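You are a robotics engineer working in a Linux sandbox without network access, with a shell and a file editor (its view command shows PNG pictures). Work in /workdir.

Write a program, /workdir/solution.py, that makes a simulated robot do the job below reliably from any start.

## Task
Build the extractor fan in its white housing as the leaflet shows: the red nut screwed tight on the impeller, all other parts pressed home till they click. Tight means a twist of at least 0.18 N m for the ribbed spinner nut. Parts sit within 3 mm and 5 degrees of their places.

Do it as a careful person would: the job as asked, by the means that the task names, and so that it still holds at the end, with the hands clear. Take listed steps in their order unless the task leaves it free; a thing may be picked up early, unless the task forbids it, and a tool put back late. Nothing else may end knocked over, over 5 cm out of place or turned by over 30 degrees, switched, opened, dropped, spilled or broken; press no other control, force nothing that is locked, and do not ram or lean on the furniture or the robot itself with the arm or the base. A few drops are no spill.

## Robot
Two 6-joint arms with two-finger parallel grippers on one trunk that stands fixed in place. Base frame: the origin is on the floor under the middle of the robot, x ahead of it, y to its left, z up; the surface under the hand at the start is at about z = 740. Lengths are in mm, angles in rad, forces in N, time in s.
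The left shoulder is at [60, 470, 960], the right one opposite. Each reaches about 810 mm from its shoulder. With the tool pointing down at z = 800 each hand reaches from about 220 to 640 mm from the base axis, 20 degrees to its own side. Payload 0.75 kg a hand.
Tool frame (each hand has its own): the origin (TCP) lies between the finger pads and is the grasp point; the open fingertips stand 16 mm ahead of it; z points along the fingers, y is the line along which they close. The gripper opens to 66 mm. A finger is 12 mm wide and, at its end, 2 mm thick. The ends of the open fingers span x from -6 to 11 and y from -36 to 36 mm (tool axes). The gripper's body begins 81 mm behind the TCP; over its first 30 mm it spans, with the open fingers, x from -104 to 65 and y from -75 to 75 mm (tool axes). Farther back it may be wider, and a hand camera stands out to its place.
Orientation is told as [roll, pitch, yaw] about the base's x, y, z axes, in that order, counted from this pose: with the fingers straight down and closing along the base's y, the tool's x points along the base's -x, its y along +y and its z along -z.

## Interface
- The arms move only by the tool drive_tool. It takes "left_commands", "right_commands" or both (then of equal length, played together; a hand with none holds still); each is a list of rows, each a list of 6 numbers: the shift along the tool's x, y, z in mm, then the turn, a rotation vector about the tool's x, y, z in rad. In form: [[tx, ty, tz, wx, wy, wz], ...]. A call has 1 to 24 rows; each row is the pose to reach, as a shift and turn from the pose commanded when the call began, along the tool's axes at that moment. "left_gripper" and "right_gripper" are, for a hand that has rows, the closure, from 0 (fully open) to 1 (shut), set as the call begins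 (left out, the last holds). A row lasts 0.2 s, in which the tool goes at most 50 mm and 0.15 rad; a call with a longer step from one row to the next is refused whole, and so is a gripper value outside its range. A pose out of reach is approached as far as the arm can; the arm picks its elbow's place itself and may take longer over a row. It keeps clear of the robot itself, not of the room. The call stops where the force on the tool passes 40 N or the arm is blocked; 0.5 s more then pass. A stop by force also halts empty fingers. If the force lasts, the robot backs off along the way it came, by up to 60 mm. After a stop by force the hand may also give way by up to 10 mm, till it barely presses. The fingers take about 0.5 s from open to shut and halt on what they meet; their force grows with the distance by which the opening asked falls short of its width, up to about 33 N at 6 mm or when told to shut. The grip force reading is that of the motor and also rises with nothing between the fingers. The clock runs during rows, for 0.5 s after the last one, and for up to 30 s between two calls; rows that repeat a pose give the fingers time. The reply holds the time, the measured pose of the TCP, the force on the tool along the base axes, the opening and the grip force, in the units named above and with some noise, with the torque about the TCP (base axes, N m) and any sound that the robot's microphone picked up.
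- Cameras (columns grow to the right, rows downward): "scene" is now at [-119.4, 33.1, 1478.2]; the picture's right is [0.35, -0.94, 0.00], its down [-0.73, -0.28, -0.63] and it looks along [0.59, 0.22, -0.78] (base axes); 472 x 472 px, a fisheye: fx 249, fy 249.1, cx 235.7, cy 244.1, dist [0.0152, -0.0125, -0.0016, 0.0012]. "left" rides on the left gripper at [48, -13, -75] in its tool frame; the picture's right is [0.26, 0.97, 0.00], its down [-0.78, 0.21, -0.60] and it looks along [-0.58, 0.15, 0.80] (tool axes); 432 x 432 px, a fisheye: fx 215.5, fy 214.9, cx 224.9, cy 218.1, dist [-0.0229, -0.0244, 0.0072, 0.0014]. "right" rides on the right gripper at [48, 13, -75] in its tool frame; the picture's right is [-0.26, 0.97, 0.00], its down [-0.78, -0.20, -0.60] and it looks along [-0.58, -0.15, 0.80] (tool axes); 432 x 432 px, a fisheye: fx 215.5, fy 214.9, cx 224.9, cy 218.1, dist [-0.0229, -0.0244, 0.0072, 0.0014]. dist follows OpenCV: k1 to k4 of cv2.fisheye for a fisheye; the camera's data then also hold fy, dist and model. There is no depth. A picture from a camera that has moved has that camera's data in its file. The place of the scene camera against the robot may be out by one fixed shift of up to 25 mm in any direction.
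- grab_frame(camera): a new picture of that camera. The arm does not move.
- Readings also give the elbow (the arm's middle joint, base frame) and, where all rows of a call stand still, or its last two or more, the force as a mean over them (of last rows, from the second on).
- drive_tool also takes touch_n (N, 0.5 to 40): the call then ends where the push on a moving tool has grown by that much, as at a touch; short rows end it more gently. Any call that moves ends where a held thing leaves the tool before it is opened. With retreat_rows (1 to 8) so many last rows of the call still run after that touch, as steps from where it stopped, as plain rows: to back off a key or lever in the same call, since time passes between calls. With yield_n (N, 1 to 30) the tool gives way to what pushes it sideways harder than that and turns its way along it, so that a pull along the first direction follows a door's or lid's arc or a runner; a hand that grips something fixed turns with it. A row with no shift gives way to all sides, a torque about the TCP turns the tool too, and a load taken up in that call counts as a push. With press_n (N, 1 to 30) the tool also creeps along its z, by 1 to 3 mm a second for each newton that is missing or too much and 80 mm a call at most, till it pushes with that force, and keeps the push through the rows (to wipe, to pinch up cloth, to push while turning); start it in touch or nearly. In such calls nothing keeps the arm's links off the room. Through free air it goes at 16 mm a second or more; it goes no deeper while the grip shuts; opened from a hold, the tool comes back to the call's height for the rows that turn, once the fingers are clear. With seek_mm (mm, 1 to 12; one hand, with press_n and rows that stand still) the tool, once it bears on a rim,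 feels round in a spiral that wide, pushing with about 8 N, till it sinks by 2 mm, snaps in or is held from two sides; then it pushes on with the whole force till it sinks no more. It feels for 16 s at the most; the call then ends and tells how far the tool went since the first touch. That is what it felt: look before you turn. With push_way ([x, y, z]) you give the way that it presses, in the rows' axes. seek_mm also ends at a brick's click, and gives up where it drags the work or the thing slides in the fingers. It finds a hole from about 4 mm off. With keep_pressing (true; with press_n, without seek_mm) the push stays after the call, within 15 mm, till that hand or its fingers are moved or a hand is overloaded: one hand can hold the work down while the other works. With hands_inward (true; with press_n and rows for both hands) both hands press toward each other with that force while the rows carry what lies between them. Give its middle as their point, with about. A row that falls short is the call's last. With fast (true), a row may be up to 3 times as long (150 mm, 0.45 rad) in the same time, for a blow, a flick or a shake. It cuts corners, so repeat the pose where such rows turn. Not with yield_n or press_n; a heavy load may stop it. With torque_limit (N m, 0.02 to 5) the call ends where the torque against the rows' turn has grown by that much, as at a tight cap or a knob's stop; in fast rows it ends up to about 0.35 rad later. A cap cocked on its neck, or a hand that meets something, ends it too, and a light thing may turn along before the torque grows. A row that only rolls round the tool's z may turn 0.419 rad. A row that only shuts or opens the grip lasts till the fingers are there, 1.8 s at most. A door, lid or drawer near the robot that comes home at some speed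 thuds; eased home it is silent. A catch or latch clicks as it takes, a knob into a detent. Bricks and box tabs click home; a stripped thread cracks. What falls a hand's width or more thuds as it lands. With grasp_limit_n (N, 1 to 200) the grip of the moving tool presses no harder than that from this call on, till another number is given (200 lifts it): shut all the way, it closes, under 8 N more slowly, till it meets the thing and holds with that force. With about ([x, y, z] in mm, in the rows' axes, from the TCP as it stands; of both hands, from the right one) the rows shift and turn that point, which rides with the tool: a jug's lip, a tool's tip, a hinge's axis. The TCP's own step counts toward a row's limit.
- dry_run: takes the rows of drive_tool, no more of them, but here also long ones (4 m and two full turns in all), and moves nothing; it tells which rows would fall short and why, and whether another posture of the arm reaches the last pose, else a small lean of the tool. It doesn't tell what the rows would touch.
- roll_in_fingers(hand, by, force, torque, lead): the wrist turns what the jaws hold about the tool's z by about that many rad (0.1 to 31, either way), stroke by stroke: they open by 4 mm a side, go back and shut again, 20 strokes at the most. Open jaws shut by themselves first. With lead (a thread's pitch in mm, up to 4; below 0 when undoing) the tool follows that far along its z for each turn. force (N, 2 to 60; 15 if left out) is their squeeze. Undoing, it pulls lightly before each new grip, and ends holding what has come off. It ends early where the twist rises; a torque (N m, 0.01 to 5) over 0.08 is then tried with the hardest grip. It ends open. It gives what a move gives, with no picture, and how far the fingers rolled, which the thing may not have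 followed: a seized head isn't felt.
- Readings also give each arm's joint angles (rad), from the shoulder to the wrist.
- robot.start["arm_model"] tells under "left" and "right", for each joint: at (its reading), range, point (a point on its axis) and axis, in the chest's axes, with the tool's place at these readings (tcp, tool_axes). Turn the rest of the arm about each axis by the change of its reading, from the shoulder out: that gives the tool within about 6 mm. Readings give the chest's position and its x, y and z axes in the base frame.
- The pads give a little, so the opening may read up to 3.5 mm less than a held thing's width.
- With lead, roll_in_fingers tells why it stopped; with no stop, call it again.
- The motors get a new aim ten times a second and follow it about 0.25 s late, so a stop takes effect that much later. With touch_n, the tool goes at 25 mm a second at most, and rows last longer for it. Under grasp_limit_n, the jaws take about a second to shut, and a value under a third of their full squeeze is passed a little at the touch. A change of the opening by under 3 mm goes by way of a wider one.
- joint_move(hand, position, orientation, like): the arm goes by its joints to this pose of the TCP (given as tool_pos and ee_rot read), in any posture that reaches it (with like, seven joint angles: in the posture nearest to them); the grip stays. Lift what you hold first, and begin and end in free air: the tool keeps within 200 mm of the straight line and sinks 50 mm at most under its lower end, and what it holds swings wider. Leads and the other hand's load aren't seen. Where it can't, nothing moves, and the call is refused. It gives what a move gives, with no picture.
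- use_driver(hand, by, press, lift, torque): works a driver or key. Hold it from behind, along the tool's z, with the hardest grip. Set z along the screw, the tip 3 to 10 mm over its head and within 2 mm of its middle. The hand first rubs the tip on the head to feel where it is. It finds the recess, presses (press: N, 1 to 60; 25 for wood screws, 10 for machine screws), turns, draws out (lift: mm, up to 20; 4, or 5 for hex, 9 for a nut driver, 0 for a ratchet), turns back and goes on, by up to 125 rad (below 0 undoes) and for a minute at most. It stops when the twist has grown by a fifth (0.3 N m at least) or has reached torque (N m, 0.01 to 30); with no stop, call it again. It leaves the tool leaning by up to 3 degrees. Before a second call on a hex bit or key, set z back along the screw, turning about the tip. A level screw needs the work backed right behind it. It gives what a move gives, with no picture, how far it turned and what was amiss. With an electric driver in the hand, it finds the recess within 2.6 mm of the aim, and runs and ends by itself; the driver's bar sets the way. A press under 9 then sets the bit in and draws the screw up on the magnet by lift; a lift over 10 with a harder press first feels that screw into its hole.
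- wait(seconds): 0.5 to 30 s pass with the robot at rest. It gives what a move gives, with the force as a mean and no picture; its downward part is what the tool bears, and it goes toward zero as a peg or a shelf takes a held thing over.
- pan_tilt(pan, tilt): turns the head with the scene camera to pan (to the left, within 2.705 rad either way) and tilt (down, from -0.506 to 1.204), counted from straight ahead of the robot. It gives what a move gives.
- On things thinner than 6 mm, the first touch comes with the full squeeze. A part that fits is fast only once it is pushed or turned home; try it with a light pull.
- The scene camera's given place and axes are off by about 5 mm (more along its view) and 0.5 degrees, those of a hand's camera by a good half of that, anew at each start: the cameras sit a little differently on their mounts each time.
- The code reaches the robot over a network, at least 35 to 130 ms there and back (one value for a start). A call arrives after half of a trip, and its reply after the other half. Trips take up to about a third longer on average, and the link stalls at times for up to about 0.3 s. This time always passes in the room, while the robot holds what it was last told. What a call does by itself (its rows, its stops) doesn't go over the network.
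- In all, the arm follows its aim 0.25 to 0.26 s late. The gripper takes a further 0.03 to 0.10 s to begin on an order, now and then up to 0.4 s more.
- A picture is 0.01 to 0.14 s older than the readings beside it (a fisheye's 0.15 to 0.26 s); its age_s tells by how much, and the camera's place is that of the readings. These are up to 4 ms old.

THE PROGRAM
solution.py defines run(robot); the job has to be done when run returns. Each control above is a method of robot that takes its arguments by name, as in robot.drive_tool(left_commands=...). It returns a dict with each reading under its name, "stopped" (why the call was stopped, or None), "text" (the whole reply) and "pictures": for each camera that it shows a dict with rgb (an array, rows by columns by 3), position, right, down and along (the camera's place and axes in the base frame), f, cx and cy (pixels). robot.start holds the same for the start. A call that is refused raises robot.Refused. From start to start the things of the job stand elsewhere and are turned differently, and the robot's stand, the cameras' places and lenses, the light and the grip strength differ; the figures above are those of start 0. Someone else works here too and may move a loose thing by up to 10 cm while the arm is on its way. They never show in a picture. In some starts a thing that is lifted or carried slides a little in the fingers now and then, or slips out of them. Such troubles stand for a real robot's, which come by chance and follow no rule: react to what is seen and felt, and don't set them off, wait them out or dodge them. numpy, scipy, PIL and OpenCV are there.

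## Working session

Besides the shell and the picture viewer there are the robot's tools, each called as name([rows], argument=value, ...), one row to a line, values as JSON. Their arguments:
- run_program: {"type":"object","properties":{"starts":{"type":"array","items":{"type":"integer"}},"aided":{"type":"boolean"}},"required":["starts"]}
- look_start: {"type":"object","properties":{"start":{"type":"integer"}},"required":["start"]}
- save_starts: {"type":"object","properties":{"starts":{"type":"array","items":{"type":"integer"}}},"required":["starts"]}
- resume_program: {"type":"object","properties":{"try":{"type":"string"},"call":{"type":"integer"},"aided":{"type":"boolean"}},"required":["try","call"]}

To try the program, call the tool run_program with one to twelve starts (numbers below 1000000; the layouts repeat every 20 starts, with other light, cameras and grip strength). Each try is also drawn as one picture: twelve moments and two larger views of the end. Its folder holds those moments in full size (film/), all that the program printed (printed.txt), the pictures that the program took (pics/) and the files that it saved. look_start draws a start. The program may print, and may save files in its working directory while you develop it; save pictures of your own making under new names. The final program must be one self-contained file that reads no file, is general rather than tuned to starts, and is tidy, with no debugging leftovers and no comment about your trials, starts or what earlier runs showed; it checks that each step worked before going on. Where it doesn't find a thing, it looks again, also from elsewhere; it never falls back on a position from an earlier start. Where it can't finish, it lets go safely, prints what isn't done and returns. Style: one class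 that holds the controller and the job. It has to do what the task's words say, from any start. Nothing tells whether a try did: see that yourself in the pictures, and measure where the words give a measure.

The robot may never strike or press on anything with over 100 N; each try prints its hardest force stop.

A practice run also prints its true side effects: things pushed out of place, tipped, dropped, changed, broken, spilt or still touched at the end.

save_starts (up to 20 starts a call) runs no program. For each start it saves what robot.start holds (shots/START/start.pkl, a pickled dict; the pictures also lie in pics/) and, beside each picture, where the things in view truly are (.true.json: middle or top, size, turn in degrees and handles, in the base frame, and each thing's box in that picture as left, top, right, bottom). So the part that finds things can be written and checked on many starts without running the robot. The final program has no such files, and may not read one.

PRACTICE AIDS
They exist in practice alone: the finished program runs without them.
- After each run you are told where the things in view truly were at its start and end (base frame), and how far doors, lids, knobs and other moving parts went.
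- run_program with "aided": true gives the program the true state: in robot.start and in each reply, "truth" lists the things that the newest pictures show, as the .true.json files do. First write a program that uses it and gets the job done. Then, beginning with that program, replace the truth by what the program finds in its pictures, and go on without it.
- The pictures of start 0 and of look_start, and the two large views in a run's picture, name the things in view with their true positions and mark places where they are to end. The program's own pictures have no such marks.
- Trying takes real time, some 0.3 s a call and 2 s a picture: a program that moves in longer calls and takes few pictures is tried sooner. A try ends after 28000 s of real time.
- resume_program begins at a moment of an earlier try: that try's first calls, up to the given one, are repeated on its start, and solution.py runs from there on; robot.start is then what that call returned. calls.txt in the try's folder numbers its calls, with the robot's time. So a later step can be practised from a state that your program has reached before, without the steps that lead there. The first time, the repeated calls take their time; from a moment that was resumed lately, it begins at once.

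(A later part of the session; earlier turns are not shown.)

```bash
cd /workdir/runs/086_start309; ls pics/*.png | sed 's/pics\///' | sort -n | tail -62 | tr '\n' ' '; python3 - <<'E'
import glob,os,cv2,numpy as np
fs=sorted(glob.glob('pics/*.png'),key=lambda f:int(os.path.basename(f).split('_')[0]))
fs=[f for f in fs if int(os.path.basename(f).split('_')[0])>=930]
print(len(fs))
ims=[]
for f in fs[:36]:
    im=cv2.resize(cv2.imread(f),(320,320)); cv2.putText(im,os.path.basename(f)[:-4],(4,16),0,.55,(0,0,255),2); ims.append(im)
while len(ims)%6: ims.append(np.zeros_like(ims[0]))
cv2.imwrite('/tmp/m1.png',np.vstack([np.hstack(ims[i:i+6]) for i in range(0,len(ims),6)]))
E
cat /workdir/src/g_job.py; grep -n "def stray_slat" -A45 /workdir/src/*.py; grep -n "def fit_stray" -A25 /workdir/src/*.py
```

```text
982_right.png 1006_right.png 1012_right.png 1022_left.png 1024_right.png 1048_right.png 1053_left.png 1055_right.png 1071_left.png 1074_left.png 1077_left.png 1091_left.png 1093_right.png 1112_right.png 1117_left.png 1119_right.png 1142_left.png 1144_right.png 1167_left.png 1169_right.png 1189_left.png 1191_right.png 1195_left.png 1198_left.png 1201_left.png 1205_left.png 1208_left.png 1211_left.png 1215_left.png 1218_left.png 1221_left.png 1233_left.png 1236_left.png 1239_left.png 1243_left.png 1246_left.png 1249_left.png 1252_right.png 1256_right.png 1259_right.png 1263_right.png 1266_right.png 1269_right.png 1273_left.png 1276_left.png 1279_left.png 1294_left.png 1296_right.png 1331_right.png 1340_left.png 1342_right.png 1361_right.png 1370_left.png 1372_right.png 1393_right.png 1402_left.png 1404_right.png 1425_right.png 1432_right.png 1437_left.png 1439_right.png 1607_right.png 69

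    # ------------------------------------------------------------ the nut

    def nut_grip(self, hand, turn, height=2.):
        """The tool pose around the nut on the shaft, `turn` degrees off the arm's own direction."""
        axis = apply(self.places['nut'], [0, 0, height])
        axes = leaning(bearing(hand, axis) + turn, 48)
        return pose(axes, axis + 4 * unit(axes[:, 2] * [1, 1, 0]) - axes @ TIP)

    def grip_height(self, hand):
        """How far the fingertips are above the nut's foot."""
        return apply(self.tool(hand), TIP)[2] - self.places['nut'][2, 3]

    def nut_turn(self, hand):
        """By how many degrees the hand is turned off the arm's own direction to the nut."""
        return heading_of(self.tool(hand)) - bearing(hand, self.housing[:3, 3])

    def swing(self, hand, poses, **options):
        """Takes the hand through a row of true poses."""
        path = [self.arms[hand].q]
        for T in poses:
            path.append(self.motor_angles(hand, T, path[-1]))
        return self.follow(hand, path[1:], **options)

    def watch_nut(self, hand):
        """Brings the other hand to where it sees the nut and is out of the way of the strokes."""
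        self.watch(OTHER[hand], self.places['nut'][:3, 3],
                   [shift(z=z) @ self.nut_grip(hand, turn) for turn in (-42, -20, 0, 38) for z in (0, 25)])

    def surround_nut(self, hand, turn, height=2., within=2.):
        """Brings the open jaws to both sides of the nut on the shaft. Tells whether they are there."""
        goal = self.nut_grip(hand, turn, height)
        if norm(apply(self.tool(hand), TIP) - apply(goal, TIP)) > 14 or self.arms[hand].width < 30:
            self.go(hand, shift(z=25) @ goal, 40)
            self.move(hand, goal, 8)
        else:
            self.swing(hand, [self.nut_grip(hand, angle, height) for angle in steps(self.nut_turn(hand), turn, 8.5)])
        return self.settle(hand, goal, within, within, .04, tries=5) < 2 / within

    def turn_nut(self, hand, firm):
        """Grips the nut, turns it on and lets go. Tells whether the fingers kept to it, clear of the impeller.

        The hand bears down meanwhile, for a slight pull to the side is enough to unseat the motor.
        """
        arm, kept = self.arms[hand], False
        self.bear(hand, 1., width=0, grasp_limit_n=7.5)
        if -1.5 < self.grip_height(hand) < 5.5:
            if firm:
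                self.set_jaws(hand, 0, 2, grasp_limit_n=200)
            start, axis = self.tool(hand), self.housing[:3, 3]
            angles = steps(0, (-30 if firm else -38) - self.nut_turn(hand), 3.5 if firm else 5.5)
            self.swing(hand, [turned(start, rot_z(np.radians(angle)), axis) for angle in angles],
                       force=6.5 if firm else 2.)
            kept = arm.width > 21 and self.grip_height(hand) > -.8
        self.note('stroke', firm, kept, arm.width, apply(self.tool(hand), TIP) - self.places['nut'][:3, 3], self.catches, _nut(self) if firm else '')
        if firm or arm.unsure:
            self.bear(hand, width=35)
        else:
            self.set_jaws(hand, 35, 1)
        if arm.unsure:
            self.aim_exactly(hand, arm.aim)
        return kept

    def light_stroke(self, hand):
        self.press_home('nut')
        if self.surround_nut(hand, 38):
            self.turn_nut(hand, firm=False)

    def firm_stroke(self, hand):
        """One short stroke with the full grip. Tells whether the nut withstood it, so that the whole rotor turned."""
        self.press_home('nut')
        if not self.surround_nut(hand, 10, height=3.2, within=1.2):
            return False
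        before = self.blade_angle(hand)
        kept = self.turn_nut(hand, firm=True)
        gone = (before - self.blade_angle(hand) + .12) % MODELS['impeller'].period - .12
        self.note('blades', np.degrees(gone))
        return kept and gone > .1

    def blade_angle(self, hand):
        """The turn of the impeller on the shaft, or NaN if it isn't seen."""
        guesses = [self.places['impeller'] @ turn for turn in turns(8, MODELS['impeller'].period)]
        found = self.measure('impeller', guesses[:1], [hand], [.7, .7, .7, 0, 0, .3], guesses[1:])
        return np.nan if found is None else yaw_of(found)

    def start_nut(self, hand, seat):
        """Stands the held nut on the shaft, with a grip so light that it finds its own way, and starts the thread."""
        arm = self.arms[hand]
        self.approach(hand, seat, 18, 1.)
        self.set_jaws(hand, 0, 3, grasp_limit_n=1.5)
        self.measure_held(hand)
        arm.part, self.places['nut'] = None, shift(z=7.5) @ seat
        self.settle(hand, shift(z=14.5) @ seat @ inverse(arm.held), .5, 2., point=arm.held[:3, 3])
        for _ in range(3):
            self.lower(hand, seat, 6.5, 0, step=1.5)
        self.watch_nut(hand)
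        self.turn_nut(hand, firm=False)

    def nut_height(self, hand):
        """Measures how far the nut on the shaft still stands off the impeller."""
        seat, last = self.housing @ shift(*JOBS['nut'].seat), self.places['nut']
        for _ in range(2):
            found = self.measure('nut', [last], HANDS, [1.5, 1.5, 3, .02, .02, 0], [shift(z=-3) @ last])
            if found is not None and norm((found - seat)[:2, 3]) < 3.5:
                self.places['nut'] = shift(z=max((found - seat)[2, 3], 0)) @ seat
                return (found - seat)[2, 3]
            self.lift(hand, 20)
        self.seated.remove('nut')
        raise Setback('the nut is not on the shaft')

    def tighten_nut(self, hand):
        """Runs the nut down the shaft with light strokes, then pulls it tight with firm ones.

        The motor yields in its seat at about 0.25 N m, well above the twist that the nut needs. So the nut is tight
        once several firm strokes have turned the whole rotor instead of the nut.
        """
        if self.setbacks:
            self.watch_nut(hand)
            self.surround_nut(hand, 0)
        before, height = np.inf, self.nut_height(hand)
        while height > 1.3:
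            if height > before - .15:
                raise Setback('the nut does not run down the shaft')
            for _ in range(int(np.clip((height - .7) / STROKE, 4, 10))):
                self.light_stroke(hand)
                self.places['nut'] = shift(z=-.9 * STROKE) @ self.places['nut']
            before, height = height, self.nut_height(hand)
        self.note('checkpoint', 'nutdown')
        self.places['nut'] = self.housing @ shift(*JOBS['nut'].seat)
        for _ in range(int(max(height, 0) / STROKE) + 2):
            self.light_stroke(hand)
        withstood = 0
        for _ in range(24):
            if withstood < 5 and not self.cracked:
                withstood += self.firm_stroke(hand)
        tight = withstood == 5 and not self.cracked and self.nut_height(hand) < 1.5
        self.lift(hand, 35)
        self.press_hub(10.)
        if not tight or self.catches > 1:
            raise Setback('the nut is not tight')
/workdir/src/c_models.py:262:def stray_slat(pictures, near, within, things, likely):
/workdir/src/c_models.py-263-    """The score and pose of the best fit of a slat among the `things`: a `likely` one or any `within` reach of a place.
/workdir/src/c_models.py-264-
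/workdir/src/c_models.py-265-    It has to be pale, to end where a slat ends, to rest on something without sinking into it, and to be no known thing.
/workdir/src/c_models.py-266-    """
/workdir/src/c_models.py-267-    model, hiders = MODELS[SLATS[0]], [(body, T, 0.) for body, T in things]
/workdir/src/c_models.py-268-    known = KDTree(np.concatenate([apply(T, skin([body], 3.)) for body, T in things]))
/workdir/src/c_models.py-269-    edges = [ends for ends in edges_in_space(pictures, np.arange(TABLE - 2, TABLE + 150, 2.5), 35, 135)
/workdir/src/c_models.py-270-             if norm((ends.mean(0) - near)[:2]) < within and np.mean(known.query(np.linspace(*ends, 9))[0] < 4) < .7]
/workdir/src/c_models.py-271-    fits = [(0, None)]
/workdir/src/c_models.py-272-    for guess in likely + [T for ends in edges[:30] for T in slats_along(ends) if foot(model, T) > TABLE - 8]:
/workdir/src/c_models.py-273-        found = fit_stray(pictures, guess, hiders)
/workdir/src/c_models.py-274-        core, outside = apply(found.pose, grid((0,), range(-55, 56, 11), 10)), apply(found.pose, skin([model.hull]))
/workdir/src/c_models.py-275-        resting = clearance(core, things) > -1 and clearance(outside, things) < 12
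/workdir/src/c_models.py-276-        if found.share > .45 and resting and known.query(core)[0].max() > 9:
/workdir/src/c_models.py-277-            pale = np.concatenate([sample(picture.classes['grey'], project(picture, core)[None])[0]
/workdir/src/c_models.py-278-                                   [unblocked(picture, core, hiders)] for picture in pictures])
/workdir/src/c_models.py-279-            beyond = max(fit(pictures, model, found.pose @ shift(y=y), np.zeros(6), (1.5,), hiders).count
/workdir/src/c_models.py-280-                         for y in (-50, 50))
/workdir/src/c_models.py-281-            paleness = np.nansum(pale) / max(np.isfinite(pale).sum(), 1)
/workdir/src/c_models.py-282-            fits.append((found.share * (found.count - beyond / 2) * paleness, found.pose))
/workdir/src/c_models.py-283-    return max(fits, key=lambda option: option[0])
/workdir/src/c_models.py-284-
/workdir/src/c_models.py-285-
/workdir/src/c_models.py-286-def badge_weight(pictures, name, T):
/workdir/src/c_models.py-287-    """Over 1 where pictures that face a part's top show its knobs or disc, under 1 where they show plain colour."""
/workdir/src/c_models.py-288-    facing = [picture for picture in pictures if name in BADGES
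/workdir/src/c_models.py-289-              and unit(apply(inverse(T), picture.pose[:3, 3]) - BADGES[name][0])[2] > .4]
/workdir/src/c_models.py-290-    plain = [likeness(picture, [(MODELS[name].marks[0][0], BADGES[name])], T[None, :3, 3], T[:3, :3])[0]
/workdir/src/c_models.py-291-             for picture in facing]
/workdir/src/c_models.py-292-    plain = [value for value in plain if np.isfinite(value)]
/workdir/src/c_models.py-293-    return 1.3 - .8 * np.mean(plain) if plain else 1.
/workdir/src/c_models.py-294-
/workdir/src/c_models.py-295-
/workdir/src/c_models.py-296-def convincing(name, found, strictness=1.):
/workdir/src/c_models.py-297-    """Whether a fit shows a thing. Grey blades have faint edges; long straight edges also match when far out."""
/workdir/src/c_models.py-298-    needed = {'impeller': .25, 'cover': .46, 'stand': .44, **dict.fromkeys(SLATS, .38)}.get(name, .33)
/workdir/src/c_models.py-299-    return found.share > needed * strictness and found.count > 10
/workdir/src/c_models.py-300-
/workdir/src/c_models.py-301-
/workdir/src/c_models.py-302-def job(hand, across, corner, leans, seat, hover, rim, limit, button):
/workdir/src/c_models.py-303-    """How a part is handled.
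/workdir/src/c_models.py-304-
/workdir/src/c_models.py-305-    It is `across` wide between the jaws, which take it at one of `leans` with the fingers' lowest corner at `corner`
/workdir/src/c_models.py-306-    (ahead, left, above its foot). It is measured `hover` above its `seat` on the housing, first meets that `rim` above
/workdir/src/c_models.py-307-    it, is pushed with up to `limit` N while held, and after that is pressed at its `button`.
/workdir/src/c_models.py:255:def fit_stray(pictures, T, hiders, reaches=(5, 3, 2, 1.5)):
/workdir/src/c_models.py-256-    """Fits a slat that lies anyhow; one that comes near the table is taken to touch it."""
/workdir/src/c_models.py-257-    model = MODELS[SLATS[0]]
/workdir/src/c_models.py-258-    gap = foot(model, T) - TABLE
/workdir/src/c_models.py-259-    return fit(pictures, model, T, np.array([4, 5, 4, .1, .03, .1]), reaches, hiders, shift(z=-gap * (gap < 6)) @ T)
/workdir/src/c_models.py-260-
/workdir/src/c_models.py-261-
/workdir/src/c_models.py-262-def stray_slat(pictures, near, within, things, likely):
/workdir/src/c_models.py-263-    """The score and pose of the best fit of a slat among the `things`: a `likely` one or any `within` reach of a place.
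/workdir/src/c_models.py-264-
/workdir/src/c_models.py-265-    It has to be pale, to end where a slat ends, to rest on something without sinking into it, and to be no known thing.
/workdir/src/c_models.py-266-    """
/workdir/src/c_models.py-267-    model, hiders = MODELS[SLATS[0]], [(body, T, 0.) for body, T in things]
/workdir/src/c_models.py-268-    known = KDTree(np.concatenate([apply(T, skin([body], 3.)) for body, T in things]))
/workdir/src/c_models.py-269-    edges = [ends for ends in edges_in_space(pictures, np.arange(TABLE - 2, TABLE + 150, 2.5), 35, 135)
/workdir/src/c_models.py-270-             if norm((ends.mean(0) - near)[:2]) < within and np.mean(known.query(np.linspace(*ends, 9))[0] < 4) < .7]
/workdir/src/c_models.py-271-    fits = [(0, None)]
/workdir/src/c_models.py-272-    for guess in likely + [T for ends in edges[:30] for T in slats_along(ends) if foot(model, T) > TABLE - 8]:
/workdir/src/c_models.py-273-        found = fit_stray(pictures, guess, hiders)
/workdir/src/c_models.py-274-        core, outside = apply(found.pose, grid((0,), range(-55, 56, 11), 10)), apply(found.pose, skin([model.hull]))
/workdir/src/c_models.py-275-        resting = clearance(core, things) > -1 and clearance(outside, things) < 12
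/workdir/src/c_models.py-276-        if found.share > .45 and resting and known.query(core)[0].max() > 9:
/workdir/src/c_models.py-277-            pale = np.concatenate([sample(picture.classes['grey'], project(picture, core)[None])[0]
/workdir/src/c_models.py-278-                                   [unblocked(picture, core, hiders)] for picture in pictures])
/workdir/src/c_models.py-279-            beyond = max(fit(pictures, model, found.pose @ shift(y=y), np.zeros(6), (1.5,), hiders).count
/workdir/src/c_models.py-280-                         for y in (-50, 50))
```

View /tmp/m1.png

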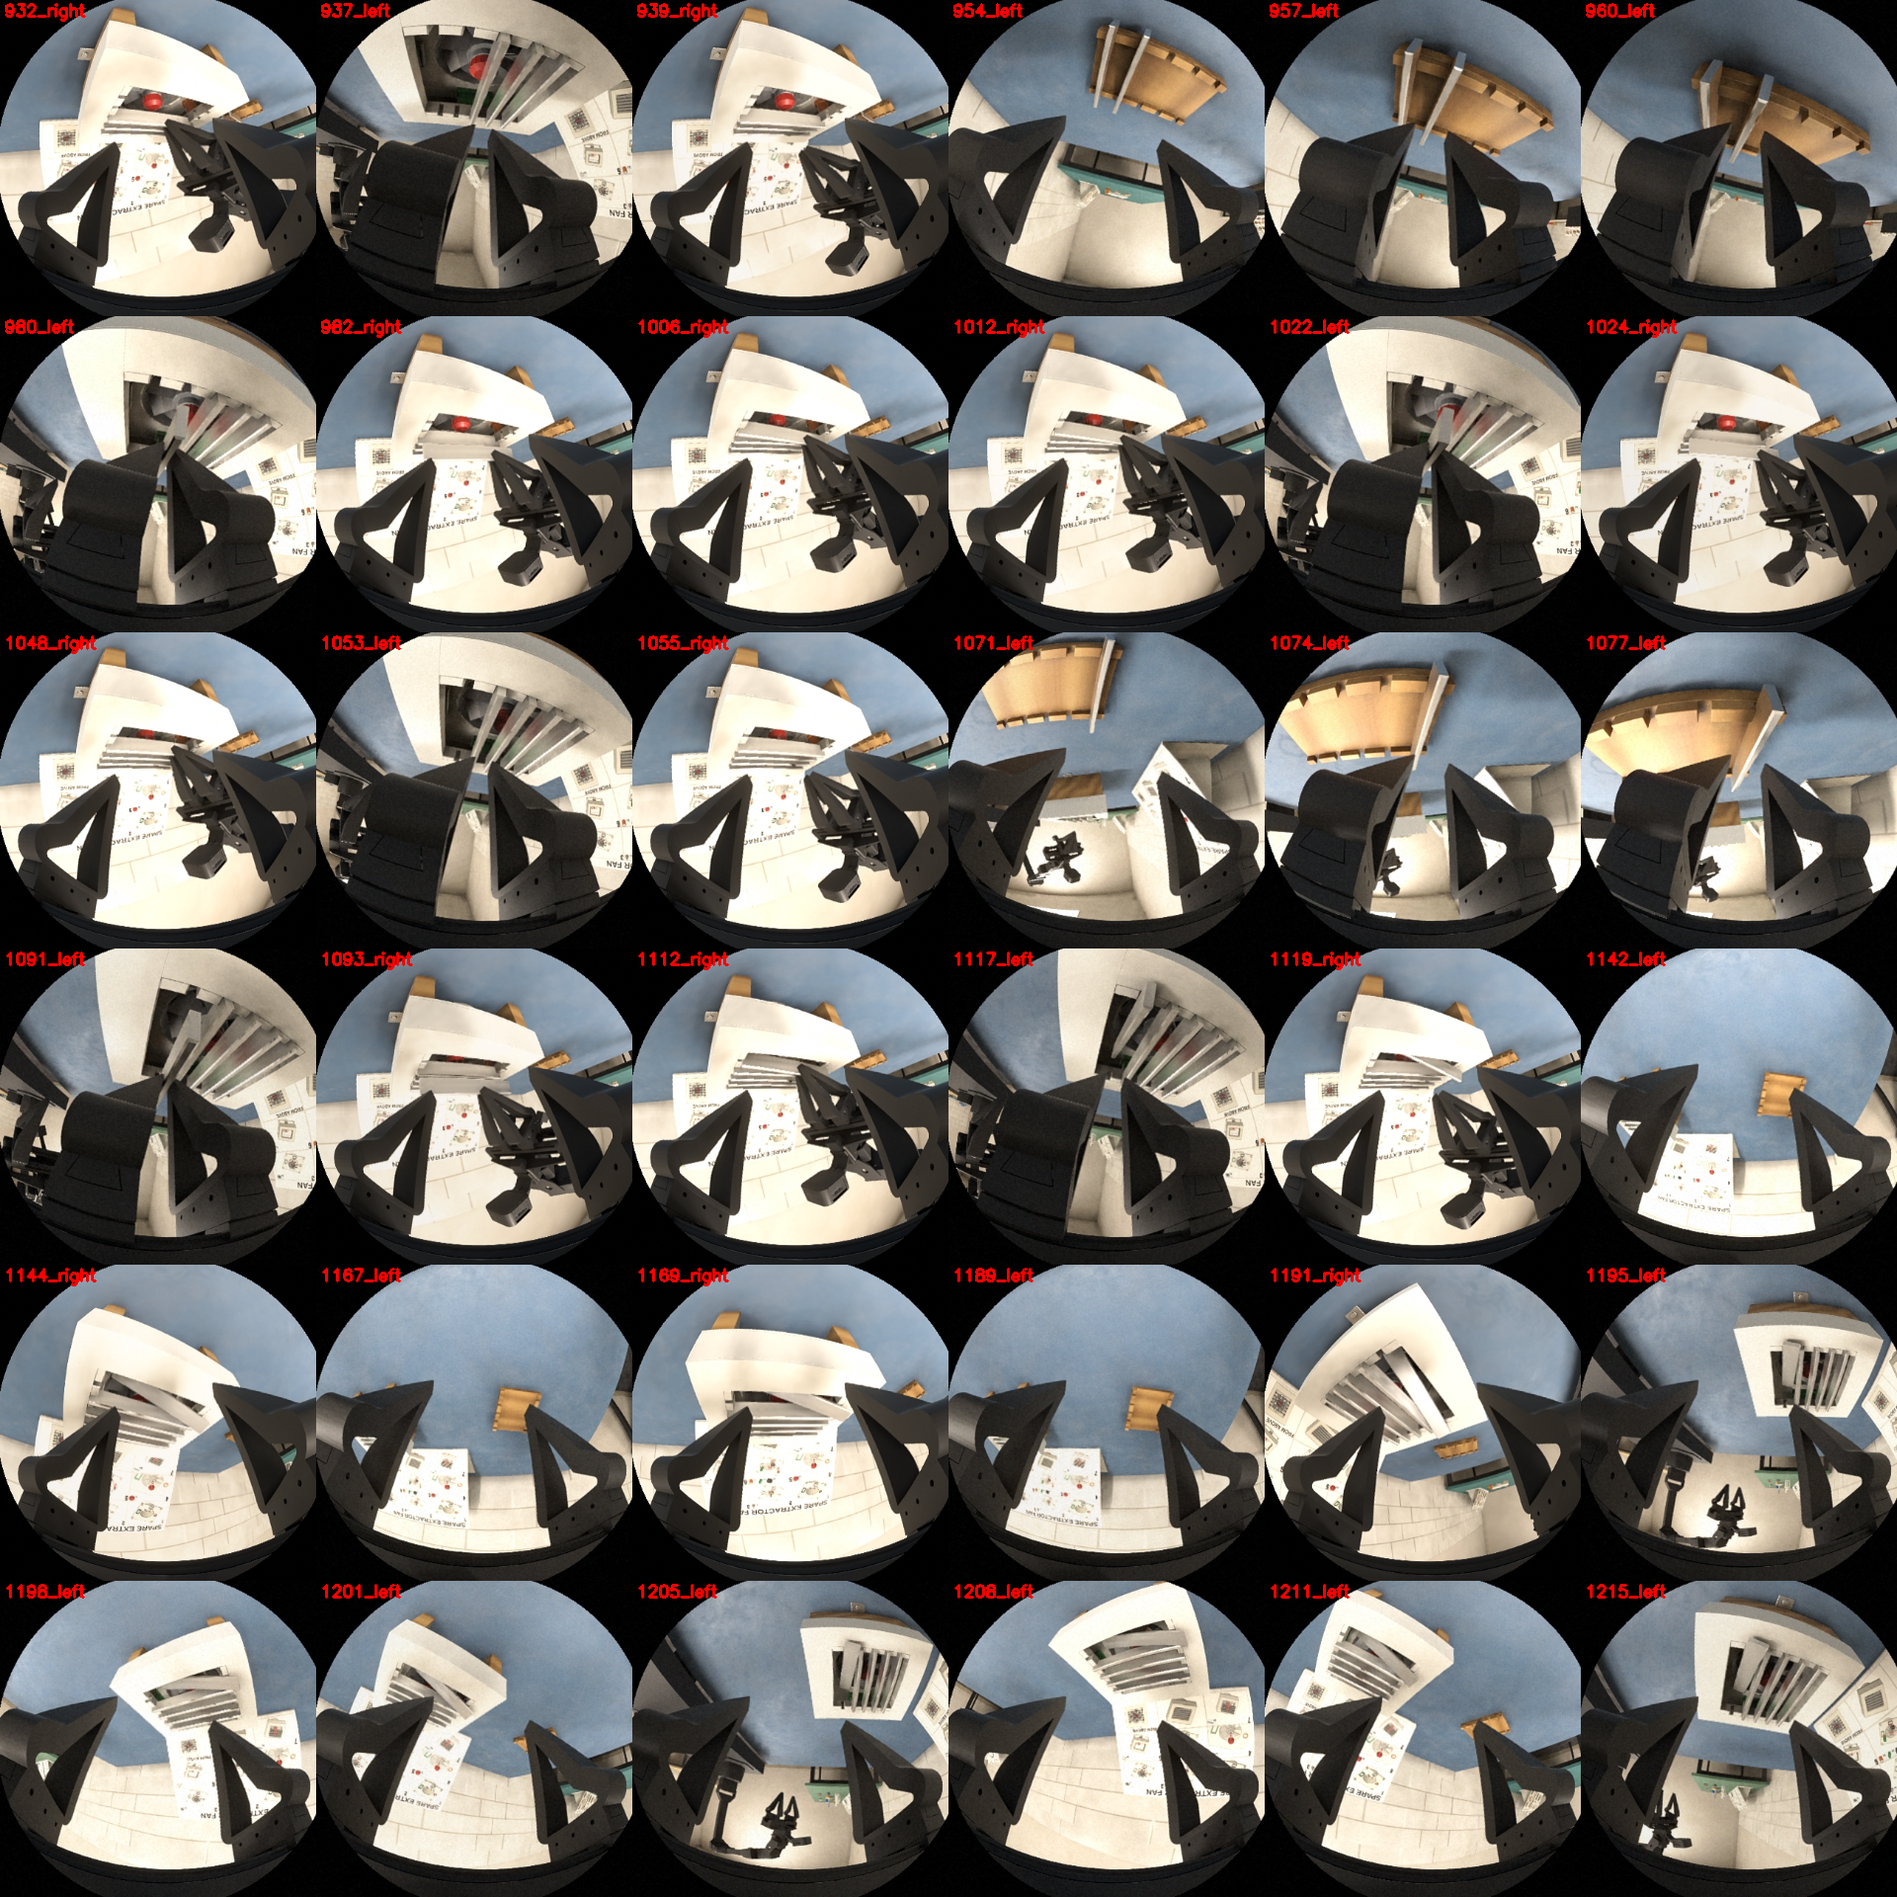

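```bash
cd /workdir/runs/086_start309; python3 - <<'E'
import glob,os,cv2,numpy as np
fs=sorted(glob.glob('pics/*.png'),key=lambda f:int(os.path.basename(f).split('_')[0]))
g=[f for f in fs if int(os.path.basename(f).split('_')[0])>=1249]
ims=[]
for f in g[:24]:
    im=cv2.resize(cv2.imread(f),(320,320)); cv2.putText(im,os.path.basename(f)[:-4],(4,16),0,.55,(0,0,255),2); ims.append(im)
while len(ims)%6: ims.append(np.zeros_like(ims[0]))
cv2.imwrite('/tmp/m2.png',np.vstack([np.hstack(ims[i:i+6]) for i in range(0,len(ims),6)]))
ims=[]
for n in ['1006_right','1012_right','1048_right','1055_right','1093_right','1112_right','1119_right','1144_right','1169_right']:
    im=cv2.imread(f'pics/{n}.png')[80:240,100:320]; im=cv2.resize(im,None,fx=3,fy=3,interpolation=cv2.INTER_CUBIC); cv2.putText(im,n,(4,16),0,.55,(0,0,255),2); ims.append(im)
cv2.imwrite('/tmp/m3.png',np.vstack([np.hstack(ims[i:i+3]) for i in range(0,9,3)]))
E
sed -n '1088,1122p' calls.txt | cut -c1-220; grep -n "def press\b" -A40 /workdir/src/f_handling.py; grep -n "def press_home" -A30 /workdir/src/f_handling.py; grep -n "def release" -A22 /workdir/src/f_handling.py; grep -n "^JOBS" -A22 /workdir/src/c_models.py; grep -n "def loose_in_slots" -A10 /workdir/src/c_models.py
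```

```text
1088 1537.3 s joint_move
1089 1538.4 s drive_tool
1090 1539.4 s drive_tool
1091 1540.4 s drive_tool
1092 1541.3 s drive_tool
1093 1542.3 s drive_tool
1094 1543.3 s drive_tool
1095 1544.2 s drive_tool
1096 1545.2 s drive_tool
1097 1546.2 s drive_tool
1098 1547.1 s drive_tool
1099 1548.1 s drive_tool
1100 1549.1 s drive_tool
1101 1550.2 s drive_tool
1102 1551.1 s drive_tool
1103 1553.2 s drive_tool
1104 1554.2 s drive_tool
1105 1555.2 s drive_tool
1106 1556.2 s wait
1107 1556.3 s grab_frame
1108 1557.3 s wait
1109 1557.4 s grab_frame
1110 1560.8 s drive_tool
1111 1561.8 s drive_tool
1112 1562.7 s drive_tool
1113 1563.5 s joint_move
1114 1564.5 s drive_tool
1115 1565.6 s drive_tool
1116 1566.5 s drive_tool
1117 1567.5 s drive_tool
1118 1568.5 s drive_tool
1119 1569.4 s drive_tool
1120 1570.4 s drive_tool
1121 1571.5 s drive_tool
1122 1572.4 s drive_tool
318:    def press(self, name, limit, drag=0):
319-        """Presses on a seated part with the shut fingers, and draws it `drag` mm to the left meanwhile.
320-
321-        A narrow top is pressed with the sloping side of the fingertips, which needs less exact an aim.
322-        """
323-        job = JOBS[name]
324-        hand, narrow = 'right' if name in SLATS else job.hand, job.across < 10
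325-        point = apply(self.places[name], job.button)
326-        axes = leaning(bearing(hand, point), 55) if narrow else leaning(bearing(hand, point) + 20 * SIDE[hand], 42)
327-        point += narrow * (4 * unit(axes[:, 2] * [1, 1, 0]) - [0, 0, 1])
328-        goal, seat = pose(axes, point - axes @ TIP), pose(None, point)
329-        self.go(hand, shift(z=25) @ goal, 0)
330-        self.arms[hand].held = inverse(goal) @ seat
331-        self.approach(hand, seat, 11 if drag else 5, within=1.)
332-        self.lower(hand, seat, -6, limit, enough=FIRMLY)
333-        for way in steps(0, drag, 3) if drag else ():
334-            self.step_to(hand, shift(y=way, z=self.offset(hand, seat)[2] - 1) @ seat, limit)
335-        self.bear(hand)
336-        self.lift(hand, 25)
337-
338-    def press_hub(self, limit):
339-        """Presses the motor home by the impeller's hub, since a push on the nut does not work its catch."""
340-        hand, seat = JOBS['nut'].hand, shift(z=-1.5) @ self.housing
341-        axes = leaning(bearing(hand, seat[:3, 3]), 46)
342-        goal = pose(axes, seat[:3, 3] - axes @ TIP)
343-        self.go(hand, shift(z=45) @ goal, 40)
344-        self.arms[hand].held = inverse(goal) @ seat
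345-        self.approach(hand, seat, 5, within=1.)
346-        self.bear(hand, 0., width=0, grasp_limit_n=2)
347-        self.lower(hand, seat, -6, limit, step=2.)
348-        self.bear(hand, width=40)
349-        self.lift(hand, 45)
350-
351-    def press_home(self, name):
352-        """Presses a part, and any that may have come loose meanwhile, till all catches have been heard to take.
353-
354-        A click may also pass unheard: a slat that is seen to be down is home when no press brings another.
355-        """
356-        wanted = sum(part not in ('impeller', 'nut') for part in self.seated)
357-        suspects = [part for part in self.seated[::-1] if part not in ('impeller', 'nut')]
358-        if 'cover' in self.seated:
351:    def press_home(self, name):
352-        """Presses a part, and any that may have come loose meanwhile, till all catches have been heard to take.
353-
354-        A click may also pass unheard: a slat that is seen to be down is home when no press brings another.
355-        """
356-        wanted = sum(part not in ('impeller', 'nut') for part in self.seated)
357-        suspects = [part for part in self.seated[::-1] if part not in ('impeller', 'nut')]
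358-        if 'cover' in self.seated:
359-            suspects = list(dict.fromkeys([name, 'cover'] + suspects[:suspects.index('cover')]))
360-        for limit, part in product((10., 16.), suspects):
361-            if self.catches < wanted and part == 'motor' and 'impeller' in self.seated:
362-                self.press_hub(limit)
363-            elif self.catches < wanted:
364-                self.press(part, 10. if part in SLATS else limit)
365-        if self.catches < wanted and not (name in SLATS and self.slat_is_down(name)):
366-            raise Setback(f'the {name} did not click home')
367-        self.catches = wanted
175:    def release(self, hand):
176-        """Lets go of the held part where it is, and lifts the hand off it.
177-
178-        A tipped slat is wedged in its slots and would pry the cover up if the hand's weight came off it first.
179-        """
180-        arm = self.arms[hand]
181-        self.bear(hand, 2.5 * (arm.part in SLATS))
182-        name, arm.part = arm.part, None
183-        self.places[name] = self.tool(hand) @ arm.held
184-        self.set_jaws(hand, min(arm.gripped + JOBS[name].play, OPENING))
185-        self.lift(hand, 35)
186-
187-    def free_spots(self, hand, name):
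188-        """Places on the table with room for a part, first those that both hands reach."""
189-        needed, obstacles = min(norm(MODELS[name].hull.corners[:, :2]).max() + 40, 135), self.obstacles([name])
190-        spots = grid((350, 380, 410, 320), np.array([0, 40, -40, 80, -80, 140, 200, 280]) * SIDE[hand], TABLE)
191-        return [spot for spot in spots
192-                if min(distance(body, T, spot[None] + [0, 0, 10]) for body, T in obstacles) > needed]
193-
194-    def free_place(self, hand):
195-        """A pose in which the hand can stand its part on the table; or None."""
196-        arm = self.arms[hand]
197-        places = (self.pose_for(hand, arm.part, arm.held, spot) for spot in self.free_spots(hand, arm.part))
314:JOBS = {
315-    'motor': job('left', 8, (3, 0, 48), (42, 46), (0, 0, -55), 62, 13, 13, (0, 0, 72)),
316-    'impeller': job('left', 27.2, (3, 0, 18), (42, 46), (0, 0, -17), 50, 35, 5, None),
317-    'nut': job('right', 26, (4, 0, 2.5), (46, 50), (0, 0, 9), 22, 8, 0, None),
318-    'capacitor': job('left', 18, (3, 0, 12), (42, 35, 48, 54), (0, 72.2, 0), 20, 7, 13, (0, 0, 25)),
319-    'timer': job('right', 16, (3, 0, 12), ANY_LEAN, (0, -72.2, 0), 20, 7, 13, (-10, 0, 23)),
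320-    'switch': job('right', 28, (2, 0, 11.5), ANY_LEAN, (-72.1, 0, 0), 20, 7, 13, (0, 0, 22)),
321-    'cover': job('right', 36.4, (3, -74.9, 30), (40, 35, 45, 30, 25, 50, 55), (0, 0, 0), 30, 13, 8, (0, -74.9, 42)),
322-    **{name: job('left', 5, (0, 0, 10), (62, 58, 52, 46, 38, 30, 22), (x, 0, 29), 26, 13, 4, (0, 0, 20))
323-       for name, x in zip(SLATS, SLOTS)}}
249:def loose_in_slots(seat, heights):
250-    """Poses of a slat whose ends stand at these heights over their places in a pair of slots."""
251-    return [shift(y=(left - right) / 8, z=(left + right) / 2) @ tipped(seat, 0, (left - right) / 2.1)
252-            for left, right in product(heights, repeat=2)]
253-
254-
255-def fit_stray(pictures, T, hiders, reaches=(5, 3, 2, 1.5)):
256-    """Fits a slat that lies anyhow; one that comes near the table is taken to touch it."""
257-    model = MODELS[SLATS[0]]
258-    gap = foot(model, T) - TABLE
259-    return fit(pictures, model, T, np.array([4, 5, 4, .1, .03, .1]), reaches, hiders, shift(z=-gap * (gap < 6)) @ T)
```

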